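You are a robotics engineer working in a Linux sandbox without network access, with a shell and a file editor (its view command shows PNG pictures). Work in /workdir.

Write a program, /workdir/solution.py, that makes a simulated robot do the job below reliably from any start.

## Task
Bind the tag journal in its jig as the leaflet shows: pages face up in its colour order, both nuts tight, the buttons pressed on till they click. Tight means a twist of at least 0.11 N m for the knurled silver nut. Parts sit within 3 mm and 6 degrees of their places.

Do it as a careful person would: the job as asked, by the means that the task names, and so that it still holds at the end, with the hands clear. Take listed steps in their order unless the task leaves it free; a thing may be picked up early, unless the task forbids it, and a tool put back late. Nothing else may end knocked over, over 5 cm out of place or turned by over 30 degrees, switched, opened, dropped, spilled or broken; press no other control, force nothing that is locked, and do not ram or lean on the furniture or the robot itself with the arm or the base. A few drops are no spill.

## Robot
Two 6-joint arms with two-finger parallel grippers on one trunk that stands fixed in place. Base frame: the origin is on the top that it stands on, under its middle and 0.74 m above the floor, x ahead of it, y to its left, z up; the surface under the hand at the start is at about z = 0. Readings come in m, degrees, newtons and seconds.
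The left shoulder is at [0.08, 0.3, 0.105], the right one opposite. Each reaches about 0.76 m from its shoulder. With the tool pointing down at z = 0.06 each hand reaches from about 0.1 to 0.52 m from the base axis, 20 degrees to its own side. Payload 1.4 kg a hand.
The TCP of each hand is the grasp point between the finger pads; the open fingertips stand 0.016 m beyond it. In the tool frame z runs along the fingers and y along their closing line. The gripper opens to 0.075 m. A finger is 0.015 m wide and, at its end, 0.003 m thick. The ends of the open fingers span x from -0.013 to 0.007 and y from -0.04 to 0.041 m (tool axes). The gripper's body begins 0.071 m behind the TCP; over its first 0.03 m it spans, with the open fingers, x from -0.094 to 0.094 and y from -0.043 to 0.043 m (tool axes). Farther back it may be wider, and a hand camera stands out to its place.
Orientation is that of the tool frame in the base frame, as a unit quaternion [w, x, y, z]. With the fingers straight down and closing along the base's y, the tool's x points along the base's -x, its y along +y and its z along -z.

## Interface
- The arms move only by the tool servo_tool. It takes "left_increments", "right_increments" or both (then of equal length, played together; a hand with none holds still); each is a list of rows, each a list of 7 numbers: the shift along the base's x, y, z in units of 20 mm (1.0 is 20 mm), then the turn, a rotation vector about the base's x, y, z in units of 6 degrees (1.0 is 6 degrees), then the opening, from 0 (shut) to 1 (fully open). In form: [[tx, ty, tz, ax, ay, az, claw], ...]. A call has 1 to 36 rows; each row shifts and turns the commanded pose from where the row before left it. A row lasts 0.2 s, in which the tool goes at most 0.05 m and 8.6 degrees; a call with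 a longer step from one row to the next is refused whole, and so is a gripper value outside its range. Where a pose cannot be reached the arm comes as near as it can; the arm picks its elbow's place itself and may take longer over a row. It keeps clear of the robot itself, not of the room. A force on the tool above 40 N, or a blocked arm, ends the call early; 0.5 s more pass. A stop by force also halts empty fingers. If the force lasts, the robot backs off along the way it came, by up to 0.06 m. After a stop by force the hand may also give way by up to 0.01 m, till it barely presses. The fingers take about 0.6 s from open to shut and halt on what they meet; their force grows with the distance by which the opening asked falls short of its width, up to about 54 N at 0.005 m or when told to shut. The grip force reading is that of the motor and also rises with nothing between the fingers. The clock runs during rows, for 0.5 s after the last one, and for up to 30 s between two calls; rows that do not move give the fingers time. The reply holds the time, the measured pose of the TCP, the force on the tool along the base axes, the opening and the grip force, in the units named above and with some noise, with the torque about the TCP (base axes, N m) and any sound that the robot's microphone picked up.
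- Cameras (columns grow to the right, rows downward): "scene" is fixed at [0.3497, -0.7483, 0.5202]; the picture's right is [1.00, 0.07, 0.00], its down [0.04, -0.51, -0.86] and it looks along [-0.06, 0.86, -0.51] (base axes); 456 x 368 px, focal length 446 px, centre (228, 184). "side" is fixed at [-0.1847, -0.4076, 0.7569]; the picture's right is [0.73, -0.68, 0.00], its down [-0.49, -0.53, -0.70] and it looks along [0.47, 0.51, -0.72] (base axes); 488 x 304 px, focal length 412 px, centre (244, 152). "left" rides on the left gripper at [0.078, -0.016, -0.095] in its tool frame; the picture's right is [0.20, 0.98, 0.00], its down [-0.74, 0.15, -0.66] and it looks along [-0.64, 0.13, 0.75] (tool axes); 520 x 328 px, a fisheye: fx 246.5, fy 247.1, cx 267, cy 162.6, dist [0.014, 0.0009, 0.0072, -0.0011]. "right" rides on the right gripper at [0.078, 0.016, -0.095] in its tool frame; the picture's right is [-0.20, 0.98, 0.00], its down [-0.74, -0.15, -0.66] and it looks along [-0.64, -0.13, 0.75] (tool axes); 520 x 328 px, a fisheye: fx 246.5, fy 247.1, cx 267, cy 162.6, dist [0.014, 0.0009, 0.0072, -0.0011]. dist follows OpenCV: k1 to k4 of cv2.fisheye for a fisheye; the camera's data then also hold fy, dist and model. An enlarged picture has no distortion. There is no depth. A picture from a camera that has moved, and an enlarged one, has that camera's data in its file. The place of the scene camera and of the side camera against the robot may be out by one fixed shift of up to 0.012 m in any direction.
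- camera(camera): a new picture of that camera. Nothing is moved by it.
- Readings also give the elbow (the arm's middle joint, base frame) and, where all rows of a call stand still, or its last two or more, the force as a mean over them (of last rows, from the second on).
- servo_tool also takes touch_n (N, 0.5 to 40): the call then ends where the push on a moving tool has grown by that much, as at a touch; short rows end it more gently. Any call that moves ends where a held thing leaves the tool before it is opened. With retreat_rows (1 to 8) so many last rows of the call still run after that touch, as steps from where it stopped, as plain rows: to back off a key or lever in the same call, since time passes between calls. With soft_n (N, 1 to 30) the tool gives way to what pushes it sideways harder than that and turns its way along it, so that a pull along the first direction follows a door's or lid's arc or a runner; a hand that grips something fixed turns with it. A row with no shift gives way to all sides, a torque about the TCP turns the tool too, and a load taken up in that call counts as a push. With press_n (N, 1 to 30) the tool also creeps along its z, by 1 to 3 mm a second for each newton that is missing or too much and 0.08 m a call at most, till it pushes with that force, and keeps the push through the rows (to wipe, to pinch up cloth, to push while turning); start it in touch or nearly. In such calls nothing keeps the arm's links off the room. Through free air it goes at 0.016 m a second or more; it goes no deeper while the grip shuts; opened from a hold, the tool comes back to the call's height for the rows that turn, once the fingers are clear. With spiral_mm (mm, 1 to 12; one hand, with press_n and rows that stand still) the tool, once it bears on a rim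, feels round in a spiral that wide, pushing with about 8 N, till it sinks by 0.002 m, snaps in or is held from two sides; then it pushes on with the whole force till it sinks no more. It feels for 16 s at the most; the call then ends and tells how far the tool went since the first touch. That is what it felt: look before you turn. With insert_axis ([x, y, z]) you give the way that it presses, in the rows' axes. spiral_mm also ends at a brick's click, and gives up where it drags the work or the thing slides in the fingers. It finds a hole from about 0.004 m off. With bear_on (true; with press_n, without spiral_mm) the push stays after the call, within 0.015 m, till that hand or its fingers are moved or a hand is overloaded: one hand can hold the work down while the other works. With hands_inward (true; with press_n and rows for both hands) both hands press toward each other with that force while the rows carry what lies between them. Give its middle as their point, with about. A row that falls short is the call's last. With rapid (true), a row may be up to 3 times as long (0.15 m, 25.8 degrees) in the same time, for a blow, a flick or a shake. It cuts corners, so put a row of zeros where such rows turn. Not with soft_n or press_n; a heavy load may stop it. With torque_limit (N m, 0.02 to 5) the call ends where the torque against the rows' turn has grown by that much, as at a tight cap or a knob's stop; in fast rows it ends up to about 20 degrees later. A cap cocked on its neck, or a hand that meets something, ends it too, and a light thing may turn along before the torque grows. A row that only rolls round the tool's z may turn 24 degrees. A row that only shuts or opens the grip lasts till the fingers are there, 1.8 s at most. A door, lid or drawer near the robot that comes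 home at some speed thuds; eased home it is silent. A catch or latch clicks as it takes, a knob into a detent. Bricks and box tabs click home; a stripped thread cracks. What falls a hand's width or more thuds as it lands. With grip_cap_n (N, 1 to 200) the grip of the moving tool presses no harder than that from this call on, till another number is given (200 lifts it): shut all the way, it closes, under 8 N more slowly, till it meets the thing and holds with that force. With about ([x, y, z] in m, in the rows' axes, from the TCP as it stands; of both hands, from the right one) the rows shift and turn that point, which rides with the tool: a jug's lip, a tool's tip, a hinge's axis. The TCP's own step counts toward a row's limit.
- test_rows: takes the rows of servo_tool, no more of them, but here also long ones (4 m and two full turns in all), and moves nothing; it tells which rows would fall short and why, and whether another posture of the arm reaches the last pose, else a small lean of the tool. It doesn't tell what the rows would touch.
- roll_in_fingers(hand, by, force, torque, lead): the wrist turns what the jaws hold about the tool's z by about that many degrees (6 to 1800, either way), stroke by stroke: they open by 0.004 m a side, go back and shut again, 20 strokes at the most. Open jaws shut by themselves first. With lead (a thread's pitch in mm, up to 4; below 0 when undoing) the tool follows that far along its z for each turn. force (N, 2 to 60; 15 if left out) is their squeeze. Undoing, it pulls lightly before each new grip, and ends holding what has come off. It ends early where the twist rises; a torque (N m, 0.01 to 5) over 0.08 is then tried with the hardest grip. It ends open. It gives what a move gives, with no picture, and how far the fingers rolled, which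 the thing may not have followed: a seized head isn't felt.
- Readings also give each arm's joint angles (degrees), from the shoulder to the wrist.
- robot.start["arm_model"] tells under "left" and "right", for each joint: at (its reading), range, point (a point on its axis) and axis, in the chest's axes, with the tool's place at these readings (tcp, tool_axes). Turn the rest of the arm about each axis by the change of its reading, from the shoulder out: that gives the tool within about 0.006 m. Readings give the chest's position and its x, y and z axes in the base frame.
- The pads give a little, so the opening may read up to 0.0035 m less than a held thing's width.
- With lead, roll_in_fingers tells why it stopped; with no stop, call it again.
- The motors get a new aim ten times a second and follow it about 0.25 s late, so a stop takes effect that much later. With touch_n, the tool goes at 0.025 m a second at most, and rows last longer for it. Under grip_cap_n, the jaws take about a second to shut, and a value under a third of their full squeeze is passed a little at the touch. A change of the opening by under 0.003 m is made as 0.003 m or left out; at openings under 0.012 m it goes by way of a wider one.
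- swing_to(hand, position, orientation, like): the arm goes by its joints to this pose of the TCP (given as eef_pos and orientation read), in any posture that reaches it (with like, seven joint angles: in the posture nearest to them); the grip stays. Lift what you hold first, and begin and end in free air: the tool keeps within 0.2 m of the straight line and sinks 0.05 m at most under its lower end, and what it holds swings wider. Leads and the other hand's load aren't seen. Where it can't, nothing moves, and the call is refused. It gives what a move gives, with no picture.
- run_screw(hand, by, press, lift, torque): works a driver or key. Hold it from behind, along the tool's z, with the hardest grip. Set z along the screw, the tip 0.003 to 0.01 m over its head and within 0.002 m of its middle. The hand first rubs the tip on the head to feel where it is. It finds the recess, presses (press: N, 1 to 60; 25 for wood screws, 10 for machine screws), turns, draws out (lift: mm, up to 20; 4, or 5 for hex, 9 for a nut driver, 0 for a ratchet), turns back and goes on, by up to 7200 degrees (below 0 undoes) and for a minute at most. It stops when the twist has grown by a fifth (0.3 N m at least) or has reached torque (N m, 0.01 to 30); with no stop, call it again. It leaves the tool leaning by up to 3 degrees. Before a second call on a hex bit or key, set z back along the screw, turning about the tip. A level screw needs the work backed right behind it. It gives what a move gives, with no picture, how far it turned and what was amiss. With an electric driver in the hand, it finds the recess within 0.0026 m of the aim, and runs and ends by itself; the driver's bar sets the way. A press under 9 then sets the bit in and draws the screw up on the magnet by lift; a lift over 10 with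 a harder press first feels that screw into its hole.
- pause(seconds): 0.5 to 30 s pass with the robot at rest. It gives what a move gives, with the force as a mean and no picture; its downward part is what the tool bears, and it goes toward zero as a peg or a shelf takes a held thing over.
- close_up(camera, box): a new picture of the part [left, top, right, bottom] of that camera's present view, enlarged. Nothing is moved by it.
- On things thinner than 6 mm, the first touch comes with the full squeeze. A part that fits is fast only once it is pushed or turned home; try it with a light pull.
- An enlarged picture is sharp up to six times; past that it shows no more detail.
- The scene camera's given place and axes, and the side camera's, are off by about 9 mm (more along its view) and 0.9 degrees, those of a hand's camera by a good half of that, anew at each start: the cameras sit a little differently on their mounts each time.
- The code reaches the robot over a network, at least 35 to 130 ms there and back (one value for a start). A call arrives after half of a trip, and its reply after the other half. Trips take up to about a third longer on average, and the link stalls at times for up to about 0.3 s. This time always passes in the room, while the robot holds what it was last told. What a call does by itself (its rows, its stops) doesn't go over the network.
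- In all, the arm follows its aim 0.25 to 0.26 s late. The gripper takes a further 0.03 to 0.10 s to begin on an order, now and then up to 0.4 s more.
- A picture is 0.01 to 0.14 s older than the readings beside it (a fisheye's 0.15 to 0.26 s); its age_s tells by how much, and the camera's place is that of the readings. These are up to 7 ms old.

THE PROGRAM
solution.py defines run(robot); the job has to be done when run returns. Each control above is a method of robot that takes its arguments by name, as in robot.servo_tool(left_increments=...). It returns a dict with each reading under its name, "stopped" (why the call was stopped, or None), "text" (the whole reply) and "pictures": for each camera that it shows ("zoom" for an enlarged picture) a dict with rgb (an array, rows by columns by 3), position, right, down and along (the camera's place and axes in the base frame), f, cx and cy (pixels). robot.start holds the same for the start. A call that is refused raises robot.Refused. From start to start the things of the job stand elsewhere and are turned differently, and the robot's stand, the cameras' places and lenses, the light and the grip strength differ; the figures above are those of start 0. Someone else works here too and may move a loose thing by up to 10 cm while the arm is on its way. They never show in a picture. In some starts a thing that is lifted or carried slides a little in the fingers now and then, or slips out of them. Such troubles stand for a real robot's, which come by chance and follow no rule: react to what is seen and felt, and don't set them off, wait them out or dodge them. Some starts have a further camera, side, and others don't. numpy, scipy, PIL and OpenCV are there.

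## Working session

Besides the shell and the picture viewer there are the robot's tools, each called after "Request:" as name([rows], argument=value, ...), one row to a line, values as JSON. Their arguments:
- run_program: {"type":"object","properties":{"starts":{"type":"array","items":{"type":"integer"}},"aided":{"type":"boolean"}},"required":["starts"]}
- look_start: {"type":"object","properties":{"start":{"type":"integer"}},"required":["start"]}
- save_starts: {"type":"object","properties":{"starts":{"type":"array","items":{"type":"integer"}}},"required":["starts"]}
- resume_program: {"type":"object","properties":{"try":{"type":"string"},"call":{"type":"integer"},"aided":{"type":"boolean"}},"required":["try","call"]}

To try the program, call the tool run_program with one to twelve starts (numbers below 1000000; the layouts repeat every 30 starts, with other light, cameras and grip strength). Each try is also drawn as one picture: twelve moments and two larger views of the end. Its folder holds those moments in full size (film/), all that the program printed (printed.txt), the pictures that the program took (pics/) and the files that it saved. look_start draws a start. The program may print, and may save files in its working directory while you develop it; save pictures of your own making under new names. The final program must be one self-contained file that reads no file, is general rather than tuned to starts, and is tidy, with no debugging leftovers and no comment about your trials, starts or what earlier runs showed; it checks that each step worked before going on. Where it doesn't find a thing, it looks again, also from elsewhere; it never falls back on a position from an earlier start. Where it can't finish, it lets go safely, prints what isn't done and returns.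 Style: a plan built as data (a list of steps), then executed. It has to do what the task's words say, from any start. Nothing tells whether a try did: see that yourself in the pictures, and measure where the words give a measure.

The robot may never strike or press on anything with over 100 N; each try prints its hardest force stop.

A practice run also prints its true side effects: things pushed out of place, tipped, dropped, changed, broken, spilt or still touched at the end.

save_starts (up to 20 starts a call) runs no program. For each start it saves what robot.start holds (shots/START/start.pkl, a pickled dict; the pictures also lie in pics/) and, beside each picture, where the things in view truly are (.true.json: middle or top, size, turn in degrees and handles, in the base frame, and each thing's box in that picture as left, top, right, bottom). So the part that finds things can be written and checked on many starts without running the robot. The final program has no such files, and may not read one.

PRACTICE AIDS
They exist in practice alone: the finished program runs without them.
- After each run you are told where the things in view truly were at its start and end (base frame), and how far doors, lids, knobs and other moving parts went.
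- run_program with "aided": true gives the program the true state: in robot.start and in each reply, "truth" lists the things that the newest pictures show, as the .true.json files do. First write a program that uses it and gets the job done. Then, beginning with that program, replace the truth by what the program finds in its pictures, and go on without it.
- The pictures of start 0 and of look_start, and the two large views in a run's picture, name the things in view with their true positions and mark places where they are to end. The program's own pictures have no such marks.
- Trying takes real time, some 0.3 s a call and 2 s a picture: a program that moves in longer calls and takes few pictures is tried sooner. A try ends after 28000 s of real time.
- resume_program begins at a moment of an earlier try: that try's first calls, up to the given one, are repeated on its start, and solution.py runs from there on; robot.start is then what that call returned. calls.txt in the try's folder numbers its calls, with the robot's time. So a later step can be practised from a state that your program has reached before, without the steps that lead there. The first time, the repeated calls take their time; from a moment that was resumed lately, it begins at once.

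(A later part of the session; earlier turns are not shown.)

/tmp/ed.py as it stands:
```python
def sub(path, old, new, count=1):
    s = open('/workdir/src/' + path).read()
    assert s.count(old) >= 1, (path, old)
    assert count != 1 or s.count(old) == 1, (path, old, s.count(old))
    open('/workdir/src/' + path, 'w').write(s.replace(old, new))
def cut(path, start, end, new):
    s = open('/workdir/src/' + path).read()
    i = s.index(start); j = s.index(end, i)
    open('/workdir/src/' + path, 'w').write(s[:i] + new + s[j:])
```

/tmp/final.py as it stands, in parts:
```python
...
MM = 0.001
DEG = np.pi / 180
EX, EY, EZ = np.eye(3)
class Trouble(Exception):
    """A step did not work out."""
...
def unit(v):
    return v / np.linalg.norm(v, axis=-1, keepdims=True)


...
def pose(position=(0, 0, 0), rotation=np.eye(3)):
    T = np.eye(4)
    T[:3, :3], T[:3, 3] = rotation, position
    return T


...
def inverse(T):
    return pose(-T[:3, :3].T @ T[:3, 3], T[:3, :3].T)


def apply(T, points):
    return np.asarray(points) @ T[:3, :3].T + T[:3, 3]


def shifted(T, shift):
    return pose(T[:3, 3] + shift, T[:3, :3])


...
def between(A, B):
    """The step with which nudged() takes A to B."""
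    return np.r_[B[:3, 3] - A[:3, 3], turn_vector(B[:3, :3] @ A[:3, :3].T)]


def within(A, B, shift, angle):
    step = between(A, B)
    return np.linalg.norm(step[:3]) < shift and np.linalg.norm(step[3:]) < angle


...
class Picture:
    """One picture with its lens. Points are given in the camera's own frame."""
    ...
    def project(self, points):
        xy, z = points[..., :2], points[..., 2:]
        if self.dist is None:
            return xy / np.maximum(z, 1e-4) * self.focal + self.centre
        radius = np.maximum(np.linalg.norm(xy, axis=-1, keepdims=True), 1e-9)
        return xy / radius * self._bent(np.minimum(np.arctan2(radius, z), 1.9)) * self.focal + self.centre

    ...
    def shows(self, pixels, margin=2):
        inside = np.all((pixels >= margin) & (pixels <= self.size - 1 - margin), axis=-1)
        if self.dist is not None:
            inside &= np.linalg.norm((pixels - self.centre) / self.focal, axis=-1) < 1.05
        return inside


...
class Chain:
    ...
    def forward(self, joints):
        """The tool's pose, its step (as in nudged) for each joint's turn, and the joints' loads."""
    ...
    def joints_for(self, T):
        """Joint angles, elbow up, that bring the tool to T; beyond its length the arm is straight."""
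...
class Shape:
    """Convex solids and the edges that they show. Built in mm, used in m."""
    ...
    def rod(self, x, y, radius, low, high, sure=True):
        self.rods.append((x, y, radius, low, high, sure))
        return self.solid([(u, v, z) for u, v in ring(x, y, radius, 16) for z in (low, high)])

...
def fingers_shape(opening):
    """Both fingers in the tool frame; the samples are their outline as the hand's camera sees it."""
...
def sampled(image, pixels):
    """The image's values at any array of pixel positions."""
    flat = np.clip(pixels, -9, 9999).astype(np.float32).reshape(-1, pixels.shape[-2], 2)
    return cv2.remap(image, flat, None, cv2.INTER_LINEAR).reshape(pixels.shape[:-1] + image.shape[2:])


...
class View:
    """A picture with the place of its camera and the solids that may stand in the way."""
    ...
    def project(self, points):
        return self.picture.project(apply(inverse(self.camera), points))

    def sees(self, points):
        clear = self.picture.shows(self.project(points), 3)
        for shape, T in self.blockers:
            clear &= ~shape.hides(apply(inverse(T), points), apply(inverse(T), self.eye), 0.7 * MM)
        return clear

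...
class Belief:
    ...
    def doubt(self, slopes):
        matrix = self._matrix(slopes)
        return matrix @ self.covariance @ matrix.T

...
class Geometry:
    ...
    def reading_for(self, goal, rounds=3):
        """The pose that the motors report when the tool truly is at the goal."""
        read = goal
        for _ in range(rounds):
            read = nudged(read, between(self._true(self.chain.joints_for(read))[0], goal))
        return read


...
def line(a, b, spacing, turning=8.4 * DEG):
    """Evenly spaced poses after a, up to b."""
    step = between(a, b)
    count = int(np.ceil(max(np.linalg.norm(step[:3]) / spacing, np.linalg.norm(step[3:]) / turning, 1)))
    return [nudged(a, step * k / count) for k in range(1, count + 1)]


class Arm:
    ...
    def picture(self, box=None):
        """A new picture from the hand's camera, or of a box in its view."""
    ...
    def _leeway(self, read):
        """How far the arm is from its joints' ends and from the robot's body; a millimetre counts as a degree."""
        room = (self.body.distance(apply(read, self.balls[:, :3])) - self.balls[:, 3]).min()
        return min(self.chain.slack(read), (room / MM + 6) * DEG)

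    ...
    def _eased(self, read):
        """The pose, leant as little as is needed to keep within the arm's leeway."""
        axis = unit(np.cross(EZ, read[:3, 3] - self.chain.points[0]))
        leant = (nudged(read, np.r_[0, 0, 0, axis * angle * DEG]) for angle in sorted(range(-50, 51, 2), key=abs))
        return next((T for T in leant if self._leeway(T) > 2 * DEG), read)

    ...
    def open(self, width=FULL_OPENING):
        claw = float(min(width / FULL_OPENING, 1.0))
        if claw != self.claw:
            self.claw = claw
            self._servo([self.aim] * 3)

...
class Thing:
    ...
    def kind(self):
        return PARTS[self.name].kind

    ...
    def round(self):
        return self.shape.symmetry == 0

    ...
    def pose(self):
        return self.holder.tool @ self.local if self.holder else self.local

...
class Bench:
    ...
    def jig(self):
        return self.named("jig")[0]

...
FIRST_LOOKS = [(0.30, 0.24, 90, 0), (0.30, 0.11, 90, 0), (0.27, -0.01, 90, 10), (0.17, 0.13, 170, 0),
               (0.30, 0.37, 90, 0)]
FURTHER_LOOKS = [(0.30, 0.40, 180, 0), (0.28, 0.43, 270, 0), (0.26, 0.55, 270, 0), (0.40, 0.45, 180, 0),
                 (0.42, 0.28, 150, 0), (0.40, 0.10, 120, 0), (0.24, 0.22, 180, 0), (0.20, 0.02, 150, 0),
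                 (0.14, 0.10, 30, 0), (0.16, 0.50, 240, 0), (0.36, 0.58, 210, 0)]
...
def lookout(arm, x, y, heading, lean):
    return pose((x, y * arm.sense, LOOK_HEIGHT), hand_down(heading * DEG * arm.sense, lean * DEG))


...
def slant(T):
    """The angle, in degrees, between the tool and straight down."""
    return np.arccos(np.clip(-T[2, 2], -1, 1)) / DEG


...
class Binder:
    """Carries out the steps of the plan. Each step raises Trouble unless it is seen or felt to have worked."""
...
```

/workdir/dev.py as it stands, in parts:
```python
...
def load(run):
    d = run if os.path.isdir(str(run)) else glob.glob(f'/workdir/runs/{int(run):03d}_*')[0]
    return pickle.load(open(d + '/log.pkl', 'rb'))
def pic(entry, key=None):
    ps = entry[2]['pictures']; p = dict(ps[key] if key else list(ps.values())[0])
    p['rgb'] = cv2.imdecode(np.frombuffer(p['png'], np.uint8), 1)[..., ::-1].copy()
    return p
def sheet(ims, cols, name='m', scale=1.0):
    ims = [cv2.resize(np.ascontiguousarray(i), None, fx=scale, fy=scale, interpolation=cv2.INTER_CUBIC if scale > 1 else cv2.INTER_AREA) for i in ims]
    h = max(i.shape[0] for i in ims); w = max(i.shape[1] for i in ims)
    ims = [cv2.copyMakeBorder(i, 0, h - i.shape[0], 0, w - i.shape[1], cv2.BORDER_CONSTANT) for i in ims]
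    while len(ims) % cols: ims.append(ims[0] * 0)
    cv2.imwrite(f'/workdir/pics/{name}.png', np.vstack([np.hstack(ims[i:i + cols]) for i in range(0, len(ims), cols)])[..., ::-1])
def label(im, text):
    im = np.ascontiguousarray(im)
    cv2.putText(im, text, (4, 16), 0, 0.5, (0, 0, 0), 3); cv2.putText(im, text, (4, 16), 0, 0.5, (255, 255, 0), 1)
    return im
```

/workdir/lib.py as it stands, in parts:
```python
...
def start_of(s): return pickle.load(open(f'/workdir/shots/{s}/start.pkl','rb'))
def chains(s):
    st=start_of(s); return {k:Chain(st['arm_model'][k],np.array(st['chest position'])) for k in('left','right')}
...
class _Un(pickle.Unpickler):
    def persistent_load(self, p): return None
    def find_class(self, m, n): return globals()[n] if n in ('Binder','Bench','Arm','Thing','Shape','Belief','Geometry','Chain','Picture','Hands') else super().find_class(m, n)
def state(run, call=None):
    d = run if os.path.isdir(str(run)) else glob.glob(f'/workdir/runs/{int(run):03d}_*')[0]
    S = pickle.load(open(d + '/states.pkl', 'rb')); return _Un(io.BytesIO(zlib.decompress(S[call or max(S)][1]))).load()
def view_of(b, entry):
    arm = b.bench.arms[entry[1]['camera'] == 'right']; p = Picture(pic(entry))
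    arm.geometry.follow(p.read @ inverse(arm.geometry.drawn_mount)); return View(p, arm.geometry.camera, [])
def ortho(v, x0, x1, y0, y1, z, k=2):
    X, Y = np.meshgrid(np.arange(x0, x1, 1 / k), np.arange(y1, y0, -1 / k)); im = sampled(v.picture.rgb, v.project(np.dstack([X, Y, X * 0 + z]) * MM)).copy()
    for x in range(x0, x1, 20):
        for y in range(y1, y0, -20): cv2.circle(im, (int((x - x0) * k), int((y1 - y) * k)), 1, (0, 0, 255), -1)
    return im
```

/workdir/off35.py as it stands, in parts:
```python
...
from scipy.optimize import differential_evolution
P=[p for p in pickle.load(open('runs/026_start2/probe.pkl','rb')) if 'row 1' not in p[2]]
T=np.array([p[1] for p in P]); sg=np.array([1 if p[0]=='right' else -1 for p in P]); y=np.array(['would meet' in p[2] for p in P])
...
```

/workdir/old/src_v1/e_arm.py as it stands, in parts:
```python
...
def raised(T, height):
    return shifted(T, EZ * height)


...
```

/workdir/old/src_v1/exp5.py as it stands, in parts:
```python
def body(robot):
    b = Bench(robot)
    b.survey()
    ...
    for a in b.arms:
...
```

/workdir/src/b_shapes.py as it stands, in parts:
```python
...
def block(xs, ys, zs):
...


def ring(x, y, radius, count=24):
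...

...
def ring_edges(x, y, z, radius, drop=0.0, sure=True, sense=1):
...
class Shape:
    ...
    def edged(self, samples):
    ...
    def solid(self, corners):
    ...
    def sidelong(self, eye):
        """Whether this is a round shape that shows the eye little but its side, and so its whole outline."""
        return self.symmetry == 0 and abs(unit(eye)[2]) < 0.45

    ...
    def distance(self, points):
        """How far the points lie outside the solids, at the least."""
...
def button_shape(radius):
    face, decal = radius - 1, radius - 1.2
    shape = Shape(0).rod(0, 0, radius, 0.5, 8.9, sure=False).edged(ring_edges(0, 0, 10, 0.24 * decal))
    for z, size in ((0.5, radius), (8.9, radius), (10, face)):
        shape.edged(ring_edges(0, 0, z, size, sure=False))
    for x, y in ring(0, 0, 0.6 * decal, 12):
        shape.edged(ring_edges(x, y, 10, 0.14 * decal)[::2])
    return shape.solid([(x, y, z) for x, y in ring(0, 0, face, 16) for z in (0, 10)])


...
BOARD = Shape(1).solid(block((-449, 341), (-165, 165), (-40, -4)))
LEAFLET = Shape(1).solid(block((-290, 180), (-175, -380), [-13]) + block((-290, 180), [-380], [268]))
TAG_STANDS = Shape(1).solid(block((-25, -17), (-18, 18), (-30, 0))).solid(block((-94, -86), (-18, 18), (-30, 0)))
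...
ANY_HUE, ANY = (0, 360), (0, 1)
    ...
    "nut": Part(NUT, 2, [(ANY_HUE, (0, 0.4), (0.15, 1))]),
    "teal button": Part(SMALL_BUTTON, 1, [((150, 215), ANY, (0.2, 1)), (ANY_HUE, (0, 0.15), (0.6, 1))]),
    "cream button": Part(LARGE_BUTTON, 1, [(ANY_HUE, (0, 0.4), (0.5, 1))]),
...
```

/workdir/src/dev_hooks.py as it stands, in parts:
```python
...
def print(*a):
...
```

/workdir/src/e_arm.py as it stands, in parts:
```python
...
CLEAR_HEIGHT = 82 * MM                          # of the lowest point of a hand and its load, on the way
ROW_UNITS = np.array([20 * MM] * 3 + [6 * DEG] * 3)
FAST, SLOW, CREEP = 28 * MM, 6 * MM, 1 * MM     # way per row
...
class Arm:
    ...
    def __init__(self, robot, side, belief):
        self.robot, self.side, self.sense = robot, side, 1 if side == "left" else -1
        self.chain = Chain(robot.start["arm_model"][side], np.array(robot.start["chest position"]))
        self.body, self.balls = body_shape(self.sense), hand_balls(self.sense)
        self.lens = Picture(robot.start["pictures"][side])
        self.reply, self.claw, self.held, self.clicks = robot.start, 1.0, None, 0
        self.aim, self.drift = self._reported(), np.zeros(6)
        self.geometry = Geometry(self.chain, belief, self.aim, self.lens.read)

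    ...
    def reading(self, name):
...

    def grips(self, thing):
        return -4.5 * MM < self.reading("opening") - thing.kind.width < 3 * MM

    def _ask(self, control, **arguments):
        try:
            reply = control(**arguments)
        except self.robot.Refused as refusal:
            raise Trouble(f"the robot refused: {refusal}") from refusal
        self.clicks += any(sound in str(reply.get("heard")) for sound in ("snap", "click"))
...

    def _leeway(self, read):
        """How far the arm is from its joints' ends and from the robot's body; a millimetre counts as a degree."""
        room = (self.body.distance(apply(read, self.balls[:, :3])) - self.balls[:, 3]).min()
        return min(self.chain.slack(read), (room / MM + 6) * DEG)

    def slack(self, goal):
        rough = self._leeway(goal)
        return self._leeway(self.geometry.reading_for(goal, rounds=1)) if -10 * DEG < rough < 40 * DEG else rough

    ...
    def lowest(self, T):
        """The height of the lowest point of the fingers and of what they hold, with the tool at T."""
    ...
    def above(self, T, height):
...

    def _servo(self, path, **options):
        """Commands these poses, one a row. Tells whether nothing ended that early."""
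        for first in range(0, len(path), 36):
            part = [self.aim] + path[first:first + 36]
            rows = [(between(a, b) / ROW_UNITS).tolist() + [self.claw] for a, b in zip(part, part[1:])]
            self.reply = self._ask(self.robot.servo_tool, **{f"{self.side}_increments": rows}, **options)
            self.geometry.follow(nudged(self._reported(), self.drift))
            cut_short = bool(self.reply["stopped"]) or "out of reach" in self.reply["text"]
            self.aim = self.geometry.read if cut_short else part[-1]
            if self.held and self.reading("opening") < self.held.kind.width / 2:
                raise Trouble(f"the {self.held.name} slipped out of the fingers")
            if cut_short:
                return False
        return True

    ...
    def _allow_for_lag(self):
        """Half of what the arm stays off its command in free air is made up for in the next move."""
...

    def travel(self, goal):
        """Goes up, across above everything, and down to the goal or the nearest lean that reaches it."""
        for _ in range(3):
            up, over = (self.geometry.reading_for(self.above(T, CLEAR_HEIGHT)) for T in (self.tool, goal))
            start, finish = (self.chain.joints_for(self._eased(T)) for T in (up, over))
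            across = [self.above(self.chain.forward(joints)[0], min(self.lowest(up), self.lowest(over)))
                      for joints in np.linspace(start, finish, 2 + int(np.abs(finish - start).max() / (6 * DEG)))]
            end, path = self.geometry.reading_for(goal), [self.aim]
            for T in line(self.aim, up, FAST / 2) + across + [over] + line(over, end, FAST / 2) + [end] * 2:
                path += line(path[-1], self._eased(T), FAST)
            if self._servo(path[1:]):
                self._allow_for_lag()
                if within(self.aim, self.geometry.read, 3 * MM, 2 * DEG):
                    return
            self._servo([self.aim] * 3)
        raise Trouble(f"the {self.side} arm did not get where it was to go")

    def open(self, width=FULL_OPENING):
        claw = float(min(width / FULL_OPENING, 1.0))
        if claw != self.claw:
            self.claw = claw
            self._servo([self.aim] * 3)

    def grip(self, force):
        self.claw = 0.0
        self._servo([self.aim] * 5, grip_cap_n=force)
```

```bash
cd /workdir && cat > off37.py <<'E'
from lib import *
import collections,re
P=pickle.load(open('runs/026_start2/probe.pkl','rb'))
c=collections.Counter(re.sub(r'-?\d[\d.]*','#',p[2])[:400] for p in P)
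for k,v in c.most_common(12): print(v,k)
print(chains(0)['right'].limits/DEG, chains(0)['right'].points, chains(0)['right'].tool)
E
python off37.py; ./tr.py 27:47 -g "nut" -w 170 | head -12;  ./tr.py 27:49 478..490 -w 170; ./tr.py 27:49 489..900 -g "brass|PRINT" -w 170
```

```text
186 every row is in reach
84 right hand would fall short: row # (row #: the arm would meet the robot's body; short by # m and # degrees; no clear posture reaches the last pose from here; it does with the tool turned by [#, #, #] degrees about the base axes)
28 right hand would fall short: row # (row #: the arm would meet the robot's body; short by # m and # degrees; no clear posture reaches the last pose from here)
28 left hand would fall short: row # (row #: the arm would meet the robot's body; short by # m and # degrees; no clear posture reaches the last pose from here)
13 left hand would fall short: row # (row #: the arm would meet the other arm; short by # m and # degrees; no clear posture reaches the last pose from here; it does with the tool turned by [#, #, #] degrees about the base axes)
4 right hand would fall short: row #, # (row #: the arm would meet the robot's body; short by # m and # degrees; another posture of the arm reaches the last pose)
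4 right hand would fall short: row #, # (row #: the arm would meet the robot's body; short by # m and # degrees; no clear posture reaches the last pose from here; it does with the tool turned by [#, #, #] degrees about the base axes)
4 left hand would fall short: row # (row #: the arm would meet the other arm; short by # m and # degrees; no clear posture reaches the last pose from here)
4 left hand would fall short: row #, # (row #: the arm would meet the robot's body; short by # m and # degrees; no clear posture reaches the last pose from here)
3 right hand would fall short: row # (row #: the arm would meet the robot's body; short by # m and # degrees; another posture of the arm reaches the last pose)
1 right hand would fall short: row #, # (row #: the arm would meet the robot's body; short by # m and # degrees; no clear posture reaches the last pose from here)
1 right hand would fall short: row # (row #: joint # at its end (# is at the shoulder); short by # m and # degrees; another posture of the arm reaches the last pose)
[[-148.    173.  ]
 [ -88.    118.  ]
 [  21.77  175.  ]
 [ -88.     88.  ]
 [   2.    178.  ]
 [-118.    118.  ]] [[ 0.06 -0.3   0.06]
 [ 0.08 -0.3   0.11]
 [ 0.19 -0.3   0.34]
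 [ 0.44 -0.3   0.37]
 [ 0.48 -0.3   0.3 ]
 [ 0.44 -0.3   0.26]] [[-1.    0.    0.    0.4 ]
 [ 0.    1.    0.01 -0.3 ]
 [-0.    0.01 -1.    0.13]
 [ 0.    0.    0.    1.  ]]
[53] obs r nut True q98 sh1.00 chi0 [0.5 -0.3 0.9 -0.4 -0.7 -0.0] at [200.3 -401.8 7.9] T[-12,-2,2] y-139 t0
[53] identify nut [199.1 -401.5 6.5] [0.98, 0.98, 0.17] T[-12,-2,2] y-139 t0
[536] STEP set on the first nut
[684] obs r nut True q66 sh1.00 chi3 [10.0 -0.5 -9.2 4.4 -2.2 5.3] at [585.9 -204.5 -20.1] T[-394,-201,31] y-139 t0
[684] identify nut [560.2 -198.3 6.5] [0.78, 0.73, 0.66] T[-394,-201,31] y-139 t0
[684] PRINT set on the first nut: no arm can bring the nut from where it lies
[691] obs r nut True q76 sh1.00 chi0 [0.4 -0.2 -0.6 -1.0 0.3 -1.3] at [565.1 -173.6 -16.4] T[-374,-229,27] y-139 t0
[691] identify nut [547.0 -178.7 6.5] [0.79, 0.76, 0.75] T[-374,-229,27] y-139 t0
[691] PRINT set on the first nut: no arm can bring the nut from where it lies
[699] obs r nut True q76 sh1.00 chi0 [0.4 -0.0 -0.7 -0.9 0.8 -0.4] at [564.9 -175.1 -16.2] T[-374,-227,27] y-139 t0
[699] identify nut [546.5 -181.3 6.5] [0.77, 0.76, 0.73] T[-374,-227,27] y-139 t0
[699] PRINT set on the first nut: no arm can bring the nut from where it lies
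[479] obs r brass bar True q98 sh1.00 chi1 [-0.0 0.1 -0.2 0.2 0.1 -0.1] at [229.0 -183.6 16.8] L T[4,4,0] y-90 t0
[480] servo r 10 tool [229.3 -183.3 45.2] lag [0.1 0.4 -0.1] F [0 0 2] Mz 0.02 op 73.5 0.1
[481] obs r brass bar True q96 sh1.00 chi3 [-0.2 0.7 0.1 0.3 -0.0 0.2] at [228.9 -183.5 16.9] L T[4,3,0] y-90 t0
[482] servo r 7 tool [228.5 -183.6 35.1] lag [-0.5 -0.0 -0.1] F [0 1 2] Mz -0.02 op 73.5 0.1
[483] obs r brass bar True q97 sh1.00 chi4 [0.4 -0.5 0.2 0.1 0.0 -0.1] at [229.0 -183.6 16.9] L T[4,4,0] y-90 t0
[484] servo r 5 tool [228.4 -183.7 33.4] lag [-0.7 0.1 0.2] F [-1 0 2] Mz -0.03 op 73.5 0.2
[485] servo r 5 25 tool [229.0 -183.5 32.0] lag [0.3 0.2 -1.3] F [0 1 0] Mz -0.01 op 55.5 22.8
[486] servo r 7 tool [228.5 -182.6 58.7] lag [-0.6 1.0 -1.3] F [0 -1 -2] Mz -0.02 op 55.5 22.2
[487] obs r brass bar True q98 sh0.89 chi0 [0.0 -0.2 -0.1 0.3 0.0 -0.2] at [1.7 -0.1 15.2] T[4,3,1] y-90 t0
[488] TROUBLE in _servo the brass bar slipped out of the fingers
[488] PRINT thread the brass bar on the posts: the brass bar slipped out of the fingers
[489] servo l 7 tool [270.7 461.0 125.6] lag [0.4 -0.1 -0.1] F [-2 -2 -2] Mz -0.01 op 65.7 0.1
[490] servo r 3 tool [344.9 -24.9 100.5] lag [0.0 0.0 0.0] F [0 0 0] Mz 0.01 op 30.0 0.1
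[614] PRINT thread the brass bar on the posts: no brass bar is to be seen
[750] PRINT thread the brass bar on the posts: no brass bar is to be seen
[767] obs r brass bar True q81 sh0.92 chi2 [0.8 0.7 -1.3 0.9 -2.1 -0.7] at [294.9 -63.1 31.9] T[7,7,-6] y-89 t39
[767] identify brass bar [292.9 -65.3 35.5] [0.81, 0.8] T[7,7,-6] y-89 t39
[767] PRINT thread the brass bar on the posts: no arm can bring the brass bar from where it lies
[893] PRINT thread the brass bar on the posts: no brass bar is to be seen
[895] PRINT Not done: thread the brass bar on the posts; set on the first nut; run the first nut down; set on the second nut; tighten the second nut; tighten the first nu
```

```bash
cd /workdir && ./show.py 27:49 491..503 766 767 -c 5 -s 0.6 -best && cp pics/m.png pics/m1.png; python - <<'E'
from lib import *
L=load('runs/027_start47'); out=[]
for i,e in enumerate(L):
    if e[0]=='camera':
        p=Picture(pic(e)); q=p.project(apply(inverse(p.read),np.array([[.016,-.096,.006]])))
        if p.shows(q)[0] and np.linalg.norm(p.read[:3,3]-(.016,-.096,0))<.36 and i<120: out.append((i,q.round().tolist(),round(np.linalg.norm(p.read[:3,3]-(.016,-.096,0)),2)))
    for t in e[2].get('truth',[]):
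        if 'nut' in t['name'] and t['centre'][0]<.1: tt=t
print(out,tt)
E
```

```text
[(43, [[498.0, 69.0]], np.float64(0.36)), (81, [[326.0, 167.0]], np.float64(0.3))] {'name': 'knurled silver nut', 'centre': [0.016, -0.096, 0.006], 'size': [0.016, 0.016, 0.011], 'yaw': 35.0, 'tilt': 0, 'foot_top_z': [0.0, 0.011]}
```

View /workdir/pics/m1.png

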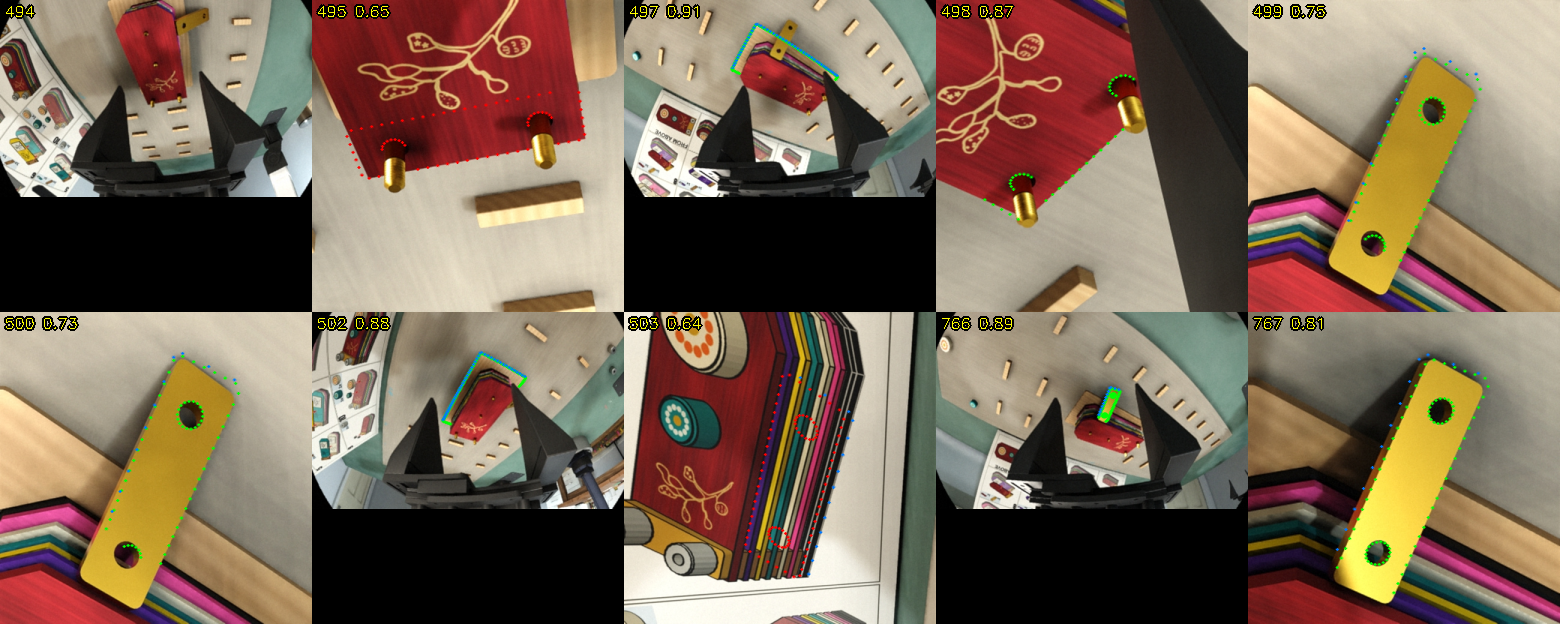

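```bash
cd /workdir && cp -r src old/src_027 && sed -i "s/'Picture','Hands')/'Picture','Hands','Scout','Planner')/" lib.py && cat > off38.py <<'E'
from lib import *
L=load('runs/027_start37'); b=state('runs/027_start37',175); print(b.bench.jig.pose[:3,3])
ims=[]
for i in (72,22,33):
    v=view_of(b,L[i]); y0=-240 if i!=33 else 200
    ims.append(label(ortho(v,440,640,y0,y0+200,0,2),str(i)))
zs=[i for i,e in enumerate(L) if 'guess' in e[2] and np.linalg.norm(e[2]['guess'][:2,3]-(.515,-.162))<.02]; print(zs)
for i in zs[:1]+zs[2:6]: ims.append(label(pic(L[i])['rgb'].copy(),str(i)))
sheet(ims,4)
E
python off38.py
```

```text
[0.34 0.13 0.01]
[73, 134, 1001, 1005, 1151, 1289, 1434, 1582]
```

View /workdir/pics/m.png

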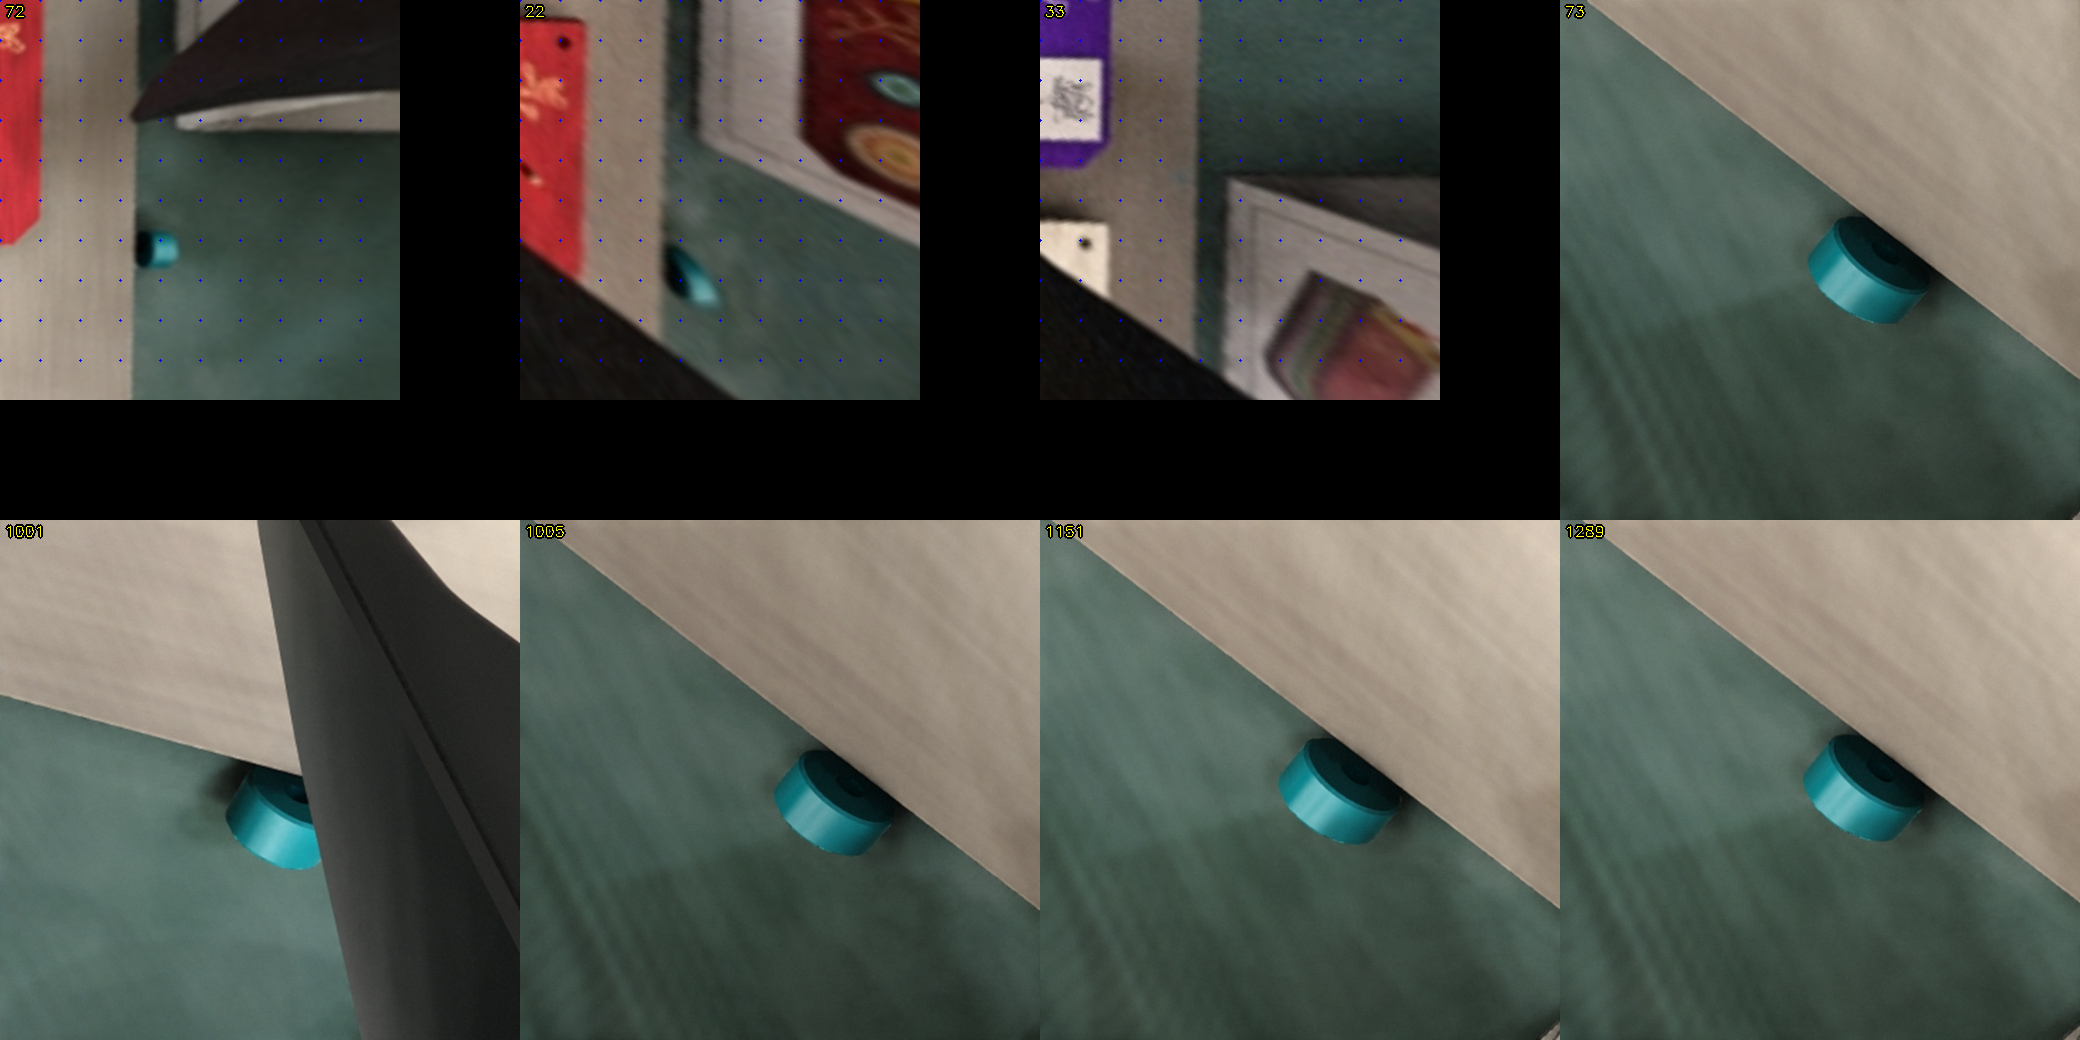

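```bash
cd /workdir && cat > off38.py <<'E'
from lib import *
ims=[]
for s in (32,33,34,39,46,47,49,51,53,56,58):
    d=f'runs/027_start{s}'; L=load(d); S=pickle.load(open(d+'/states.pkl','rb')); n=min(S); b=state(d,n); J=b.bench.jig.pose
    X,Y=np.meshgrid(np.arange(-360,280,1.),np.arange(-260,-140,1.)); P=apply(J,np.dstack([X,Y,X*0-13])*MM); best=np.full(X.shape,9.); im=np.zeros(X.shape+(3,),np.uint8)
    for e in L[:n]:
        if e[0]!='camera': continue
        v=view_of(b,e); arm=b.bench.arms[e[1]['camera']=='right']; v.blockers=[(fingers_shape(.075),arm.tool)]
        dist=np.where(v.sees(P.reshape(-1,3)).reshape(X.shape),np.linalg.norm(P-v.eye,axis=2),9); m=dist<best
        im[m]=sampled(v.picture.rgb,v.project(P))[m]; best=np.minimum(best,dist)
    for x in (-290,-240,180): cv2.line(im,(x+360,60),(x+360,100),(255,0,0),1)
    cv2.line(im,(0,85),(40,85),(255,0,0),1); cv2.line(im,(0,95),(40,95),(0,0,255),1)
    ims.append(label(im,str(s)))
sheet(ims,2)
E
python off38.py
```

```text
(no output)
```

View /workdir/pics/m.png

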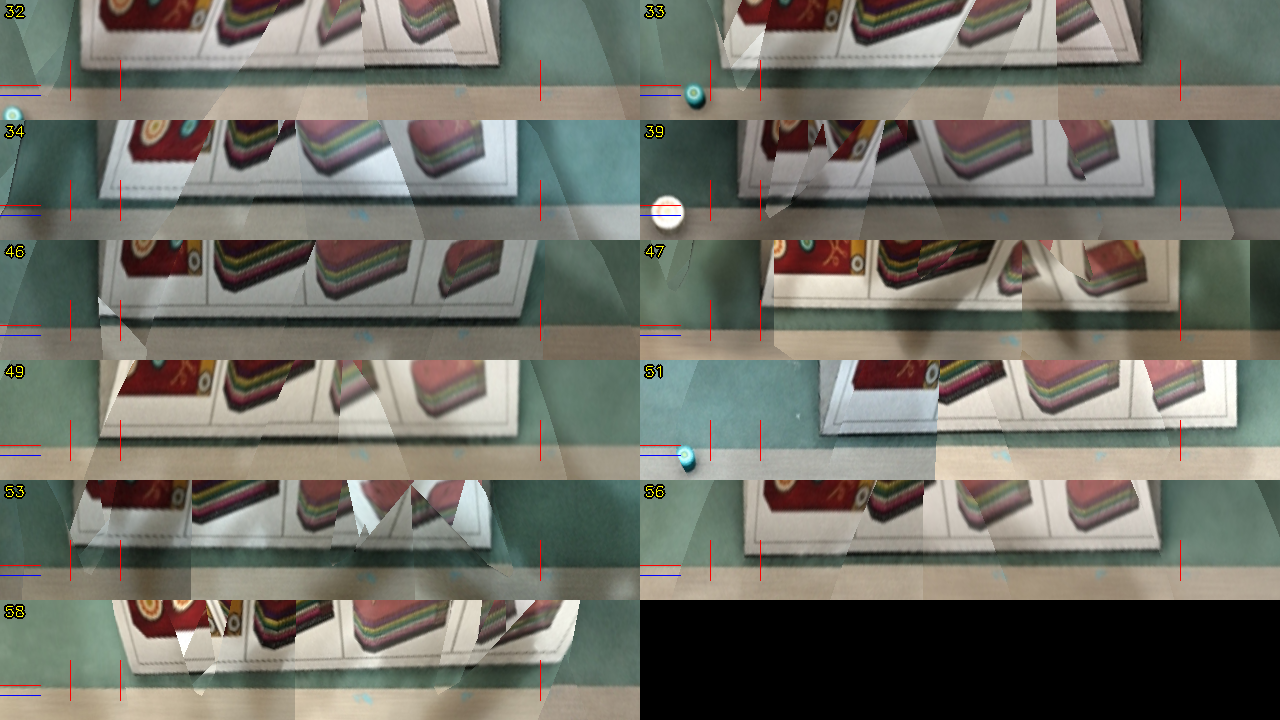

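```bash
cd /workdir && cat > off39.py <<'E'
# coverage of the lookouts
from lib import *
import types
b=Binder(types.SimpleNamespace(start=start_of(0))); B=b.bench
Y,X=np.meshgrid(np.arange(.75,-.85,-.005),np.arange(.62,-.15,-.005)); P=np.dstack([X,Y,X*0+.008]).reshape(-1,3)
BODY=Shape(1).rod(0,0,45,0,42).rod(0,0,16,0,400).rod(60,300,38,0,150).rod(60,-300,38,0,150)
def cover(arm,spot):
    T=arm._eased(lookout(arm,*spot)); v=View(arm.lens,T@arm.geometry.mount,[(fingers_shape(.075),T),(BODY,np.eye(4))])
    m=(v.sees(P)&(np.linalg.norm(P-v.eye,axis=1)<SMALL_RANGE)).reshape(X.shape).astype(np.uint8)
    print(arm.side,spot,round(arm._leeway(lookout(arm,*spot))/DEG),round(slant(T))) if arm.sense<0 else 0
    return cv2.erode(m,np.ones((5,5)))
SMALL_RANGE=globals().get('SMALL_RANGE',.3)
ims=[]
for looks in (FIRST_LOOKS,FIRST_LOOKS+FURTHER_LOOKS):
    n=sum(cover(a,s) for a in B.arms for s in looks)
    im=np.array([(0,0,0),(200,60,60),(220,200,60),(80,200,80),(60,120,220)],np.uint8)[np.minimum(n,4)]; im=cv2.resize(im,None,fx=3,fy=3,interpolation=0)
    for x in np.arange(.6,-.15,-.1):
        for y in np.arange(.7,-.85,-.1): cv2.circle(im,(int((.75-y)*600),int((.62-x)*600)),4 if abs(x)<.01 or abs(y)<.01 else 2,(255,255,255),-1)
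    ims.append(im)
sheet(ims,1)
E
python off39.py | tail -16
```

```text
right (0.3, 0.24, 90, 0) 14 0
right (0.3, 0.11, 90, 0) 12 0
right (0.27, -0.01, 90, 10) 16 10
right (0.17, 0.13, 170, 0) 13 0
right (0.3, 0.37, 90, 0) 13 0
right (0.3, 0.4, 180, 0) 13 0
right (0.28, 0.43, 270, 0) 14 0
right (0.26, 0.55, 270, 0) 11 0
right (0.4, 0.45, 180, 0) 4 0
right (0.42, 0.28, 150, 0) 6 0
right (0.4, 0.1, 120, 0) 0 2
right (0.24, 0.22, 180, 0) 13 0
right (0.2, 0.02, 150, 0) 11 0
right (0.14, 0.1, 30, 0) 13 0
right (0.16, 0.5, 240, 0) 14 0
right (0.36, 0.58, 210, 0) -5 4
```

View /workdir/pics/m.png

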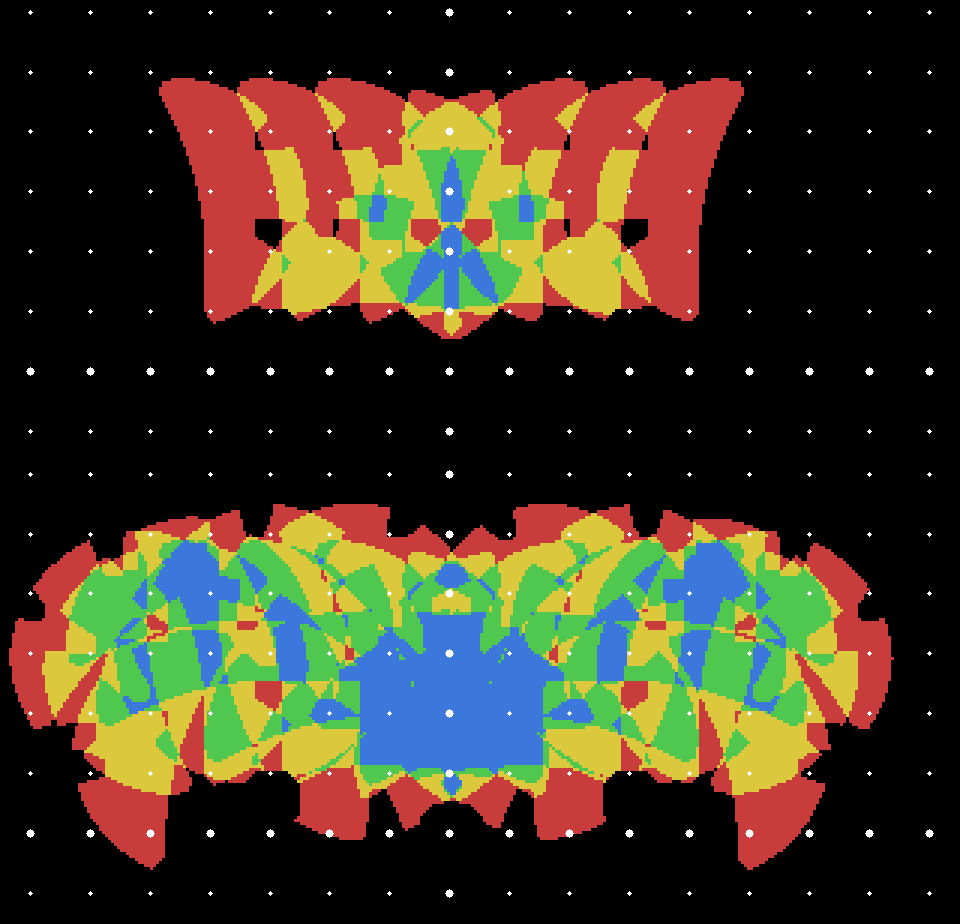

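```bash
cd /workdir && cat > off40.py <<'E'
# greedy choice of lookouts
from lib import *
import types
b=Binder(types.SimpleNamespace(start=start_of(0))); B=b.bench; arm=B.arms[0]
Y,X=np.meshgrid(np.arange(.76,-.765,-.01),np.arange(.62,-.15,-.01)); P=np.dstack([X,Y,X*0+.008]).reshape(-1,3)
BODY=Shape(1).rod(0,0,45,0,42).rod(0,0,16,0,400).rod(60,300,38,0,150).rod(60,-300,38,0,150); F=fingers_shape(.075)
def cover(spot):
    T=lookout(arm,*spot); v=View(arm.lens,T@arm.geometry.mount,[(F,T),(BODY,np.eye(4))])
    m=np.linalg.norm(P-v.eye,axis=1)<.305; m[m]=v.sees(P[m]); m=cv2.erode(m.reshape(X.shape).astype(np.uint8),np.ones((3,3)))
    return m.astype(int)+m[:,::-1]
R=np.hypot(X-.06,abs(Y)-.3); W=((R>.08)&(R<.53)&(X>-.07)&(abs(Y)<.73)&(np.hypot(X,Y)>.06))*np.where((X>.08)&(abs(Y)<.64),1,.8)
C={}
for s in itertools.product(np.arange(.08,.41,.04).round(2),np.arange(.0,.53,.04).round(2),range(0,360,30),(0,-12,12)):
    if arm._leeway(lookout(arm,*s))>9*DEG: C[tuple(map(float,s))]=cover(s)
print(len(C)); n=sum(cover(s) for s in FIRST_LOOKS); val=lambda n:(W*np.array([0,1,1.35,1.45])[np.minimum(n,3)]).sum()
for k in range(14):
    s=max(C,key=lambda s:val(n+C[s])-3*abs(s[3])/12); n=n+C[s]; print(s,round(val(n)),(W>0).sum(),((W>0)&(n==0)).sum(),((W>0)&(n==1)).sum())
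E
time python off40.py
```

```text
1653
(0.28, 0.52, 270.0, 0.0) 5038 8261 3797 2936
(0.08, 0.52, 150.0, -12.0) 5860 8261 2926 3539
(0.4, 0.52, 210.0, 12.0) 6521 8261 2433 3482
(0.4, 0.28, 60.0, -12.0) 7104 8261 2127 3030
(0.08, 0.52, 30.0, -12.0) 7594 8261 1789 2766
(0.08, 0.16, 60.0, 0.0) 8058 8261 1287 3166
(0.28, 0.52, 210.0, 0.0) 8505 8261 1091 2678
(0.4, 0.16, 60.0, -12.0) 8860 8261 901 2542
(0.4, 0.4, 240.0, 12.0) 9151 8261 801 2248
(0.08, 0.52, 330.0, 0.0) 9401 8261 665 2039
(0.4, 0.52, 180.0, 12.0) 9619 8261 535 1930
(0.08, 0.16, 120.0, 0.0) 9832 8261 411 1775
(0.4, 0.08, 120.0, 12.0) 10009 8261 365 1532
(0.24, 0.52, 150.0, -12.0) 10171 8261 301 1436
real	0m7.980s
user	0m7.647s
sys	0m0.447s
```

```bash
cd /workdir && cat ed.py && cat > /tmp/e1.py <<'E'
from ed import *
# ---- shapes
sub('src/b_shapes.py', '''        return self.symmetry == 0 and abs(unit(eye)[2]) < 0.45''',
'''        width, _, height = np.ptp(self.corners, axis=0)
        return self.symmetry == 0 and abs(unit(eye)[2]) < min(0.45, 0.65 * height / width)''')
sub('src/b_shapes.py', '''        shape.edged(ring_edges(x, y, 10, 0.14 * decal)[::2])
    return shape.solid([(x, y, z) for x, y in ring(0, 0, face, 16) for z in (0, 10)])''',
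'''        shape.edged(ring_edges(x, y, 10, 0.14 * decal)[::2])
    shape.edged(ring_edges(0, 0, 0, radius - 0.5)).edged(ring_edges(0, 0, 0, 2.4, sense=-1))
    return shape.solid([(x, y, z) for x, y in ring(0, 0, face, 16) for z in (0, 10)])''')
sub('src/b_shapes.py', '''block((-290, 180), (-175, -380), [-13]) + block((-290, 180), [-380], [268])''',
'''block((-290, 240), (-180, -385), [-13]) + block((-290, 240), [-385], [268])''')
sub('src/b_shapes.py', '''((150, 215), ANY, (0.2, 1))''', '''((150, 215), ANY, (0.12, 1))''')

# ---- arm
sub('src/e_arm.py', '''        self.reply, self.claw, self.held, self.clicks = robot.start, 1.0, None, 0
''', '''        self.reply, self.clicks = robot.start, 0
        self.claw, self.span, self.held = 1.0, 0.0, None
''')
sub('src/e_arm.py', '''    def grips(self, thing):
        return -4.5 * MM < self.reading("opening") - thing.kind.width < 3 * MM
''', '''    def grips(self, thing):
        """Whether the fingers have closed squarely on the thing."""
        return -4.5 * MM < self.span - thing.kind.width < 3 * MM

    @property
    def lost_hold(self):
        return self.held and self.reading("opening") < 0.55 * self.span
''')
sub('src/e_arm.py', '''            if self.held and self.reading("opening") < self.held.kind.width / 2:''', '''            if self.lost_hold:''')
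cut('src/e_arm.py', '    def _leeway(self, read):', '    def slack(self, goal):', '''    def _room(self, read):
        """About how far the hand is from the robot's body."""
        return (self.body.distance(apply(read, self.balls[:, :3])) - self.balls[:, 3]).min()

    def _leeway(self, read):
        """How far the arm is from its joints' ends and from the robot's body; a millimetre counts as a degree."""
        return min(self.chain.slack(read), (self._room(read) / MM + 6) * DEG)

    def clears_body(self, goal):
        """Whether the robot lets the hand go to the goal and a little beyond; it is asked where that is in doubt."""
        if self._room(goal) > 40 * MM:
            return True
        way = self._way(raised(goal, 50 * MM))
        end = self.geometry.reading_for(goal)
        round_it = [shifted(end, axis * 6 * MM) for axis in (EZ, EX, EY, -EX, -EY, -EZ)]
        rows = self._rows(way[::-1][::1 + len(way) // 8][::-1] + round_it)
        return "robot's body" not in self._ask(self.robot.test_rows, **rows)["text"]

''')
sub('src/e_arm.py', '''    def _servo(self, path, **options):
        """Commands these poses, one a row. Tells whether nothing ended that early."""
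        for first in range(0, len(path), 36):
            part = [self.aim] + path[first:first + 36]
            rows = [(between(a, b) / ROW_UNITS).tolist() + [self.claw] for a, b in zip(part, part[1:])]
            self.reply = self._ask(self.robot.servo_tool, **{f"{self.side}_increments": rows}, **options)
''', '''    def _rows(self, path):
        steps = (between(a, b) / ROW_UNITS for a, b in zip([self.aim] + path, path))
        return {f"{self.side}_increments": [step.tolist() + [self.claw] for step in steps]}

    def _servo(self, path, **options):
        """Commands these poses, one a row. Tells whether nothing ended that early."""
        for first in range(0, len(path), 36):
            part = path[first:first + 36]
            self.reply = self._ask(self.robot.servo_tool, **self._rows(part), **options)
''')
cut('src/e_arm.py', '    def travel(self, goal):', '    def open(self', '''    def _way(self, goal):
        """The path up, across above everything, and down to the goal or the nearest lean that reaches it."""
        up, over = (self.geometry.reading_for(self.above(T, CLEAR_HEIGHT)) for T in (self.tool, goal))
        start, finish = (self.chain.joints_for(self._eased(T)) for T in (up, over))
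        across = [self.above(self.chain.forward(joints)[0], min(self.lowest(up), self.lowest(over)))
                  for joints in np.linspace(start, finish, 2 + int(np.abs(finish - start).max() / (6 * DEG)))]
        end, path = self.geometry.reading_for(goal), [self.aim]
        for T in line(self.aim, up, FAST / 2) + across + [over] + line(over, end, FAST / 2) + [end] * 2:
            path += line(path[-1], self._eased(T), FAST)
        return path[1:]

    def travel(self, goal):
        for allowed in (6, 9, 14):
            if self._servo(self._way(goal)) and within(self.aim, self.geometry.read, allowed * MM, 0.7 * allowed * DEG):
                self._allow_for_lag()
                return
            self._servo([self.aim] * 3)
            self.aim = self.geometry.read
        raise Trouble(f"the {self.side} arm did not get where it was to go")

''')
sub('src/e_arm.py', '''        self._servo([self.aim] * 5, grip_cap_n=force)
''', '''        self._servo([self.aim] * 5, grip_cap_n=force)
        self.span = self.reading("opening")
''')
E
cp /tmp/e1.py e1.py && python e1.py && grep -n "def _way" -A3 src/e_arm.py
```

```text
def sub(path, old, new, count=1):
    s = open('/workdir/src/' + path).read()
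    assert s.count(old) >= 1, (path, old)
    assert count != 1 or s.count(old) == 1, (path, old, s.count(old))
    open('/workdir/src/' + path, 'w').write(s.replace(old, new))
def cut(path, start, end, new):
    s = open('/workdir/src/' + path).read()
    i = s.index(start); j = s.index(end, i)
    open('/workdir/src/' + path, 'w').write(s[:i] + new + s[j:])Traceback (most recent call last):
  File "/workdir/e1.py", line 3, in <module>
    sub('src/b_shapes.py', '''        return self.symmetry == 0 and abs(unit(eye)[2]) < 0.45''',
    ~~~^^^^^^^^^^^^^^^^^^^^^^^^^^^^^^^^^^^^^^^^^^^^^^^^^^^^^^^^^^^^^^^^^^^^^^^^^^^^^^^^^^^^^^^^^
    '''        width, _, height = np.ptp(self.corners, axis=0)
    ^^^^^^^^^^^^^^^^^^^^^^^^^^^^^^^^^^^^^^^^^^^^^^^^^^^^^^^^^^
            return self.symmetry == 0 and abs(unit(eye)[2]) < min(0.45, 0.65 * height / width)''')
            ^^^^^^^^^^^^^^^^^^^^^^^^^^^^^^^^^^^^^^^^^^^^^^^^^^^^^^^^^^^^^^^^^^^^^^^^^^^^^^^^^^^^^^
  File "/workdir/ed.py", line 2, in sub
    s = open('/workdir/src/' + path).read()
        ~~~~^^^^^^^^^^^^^^^^^^^^^^^^
FileNotFoundError: [Errno 2] No such file or directory: '/workdir/src/src/b_shapes.py'
```

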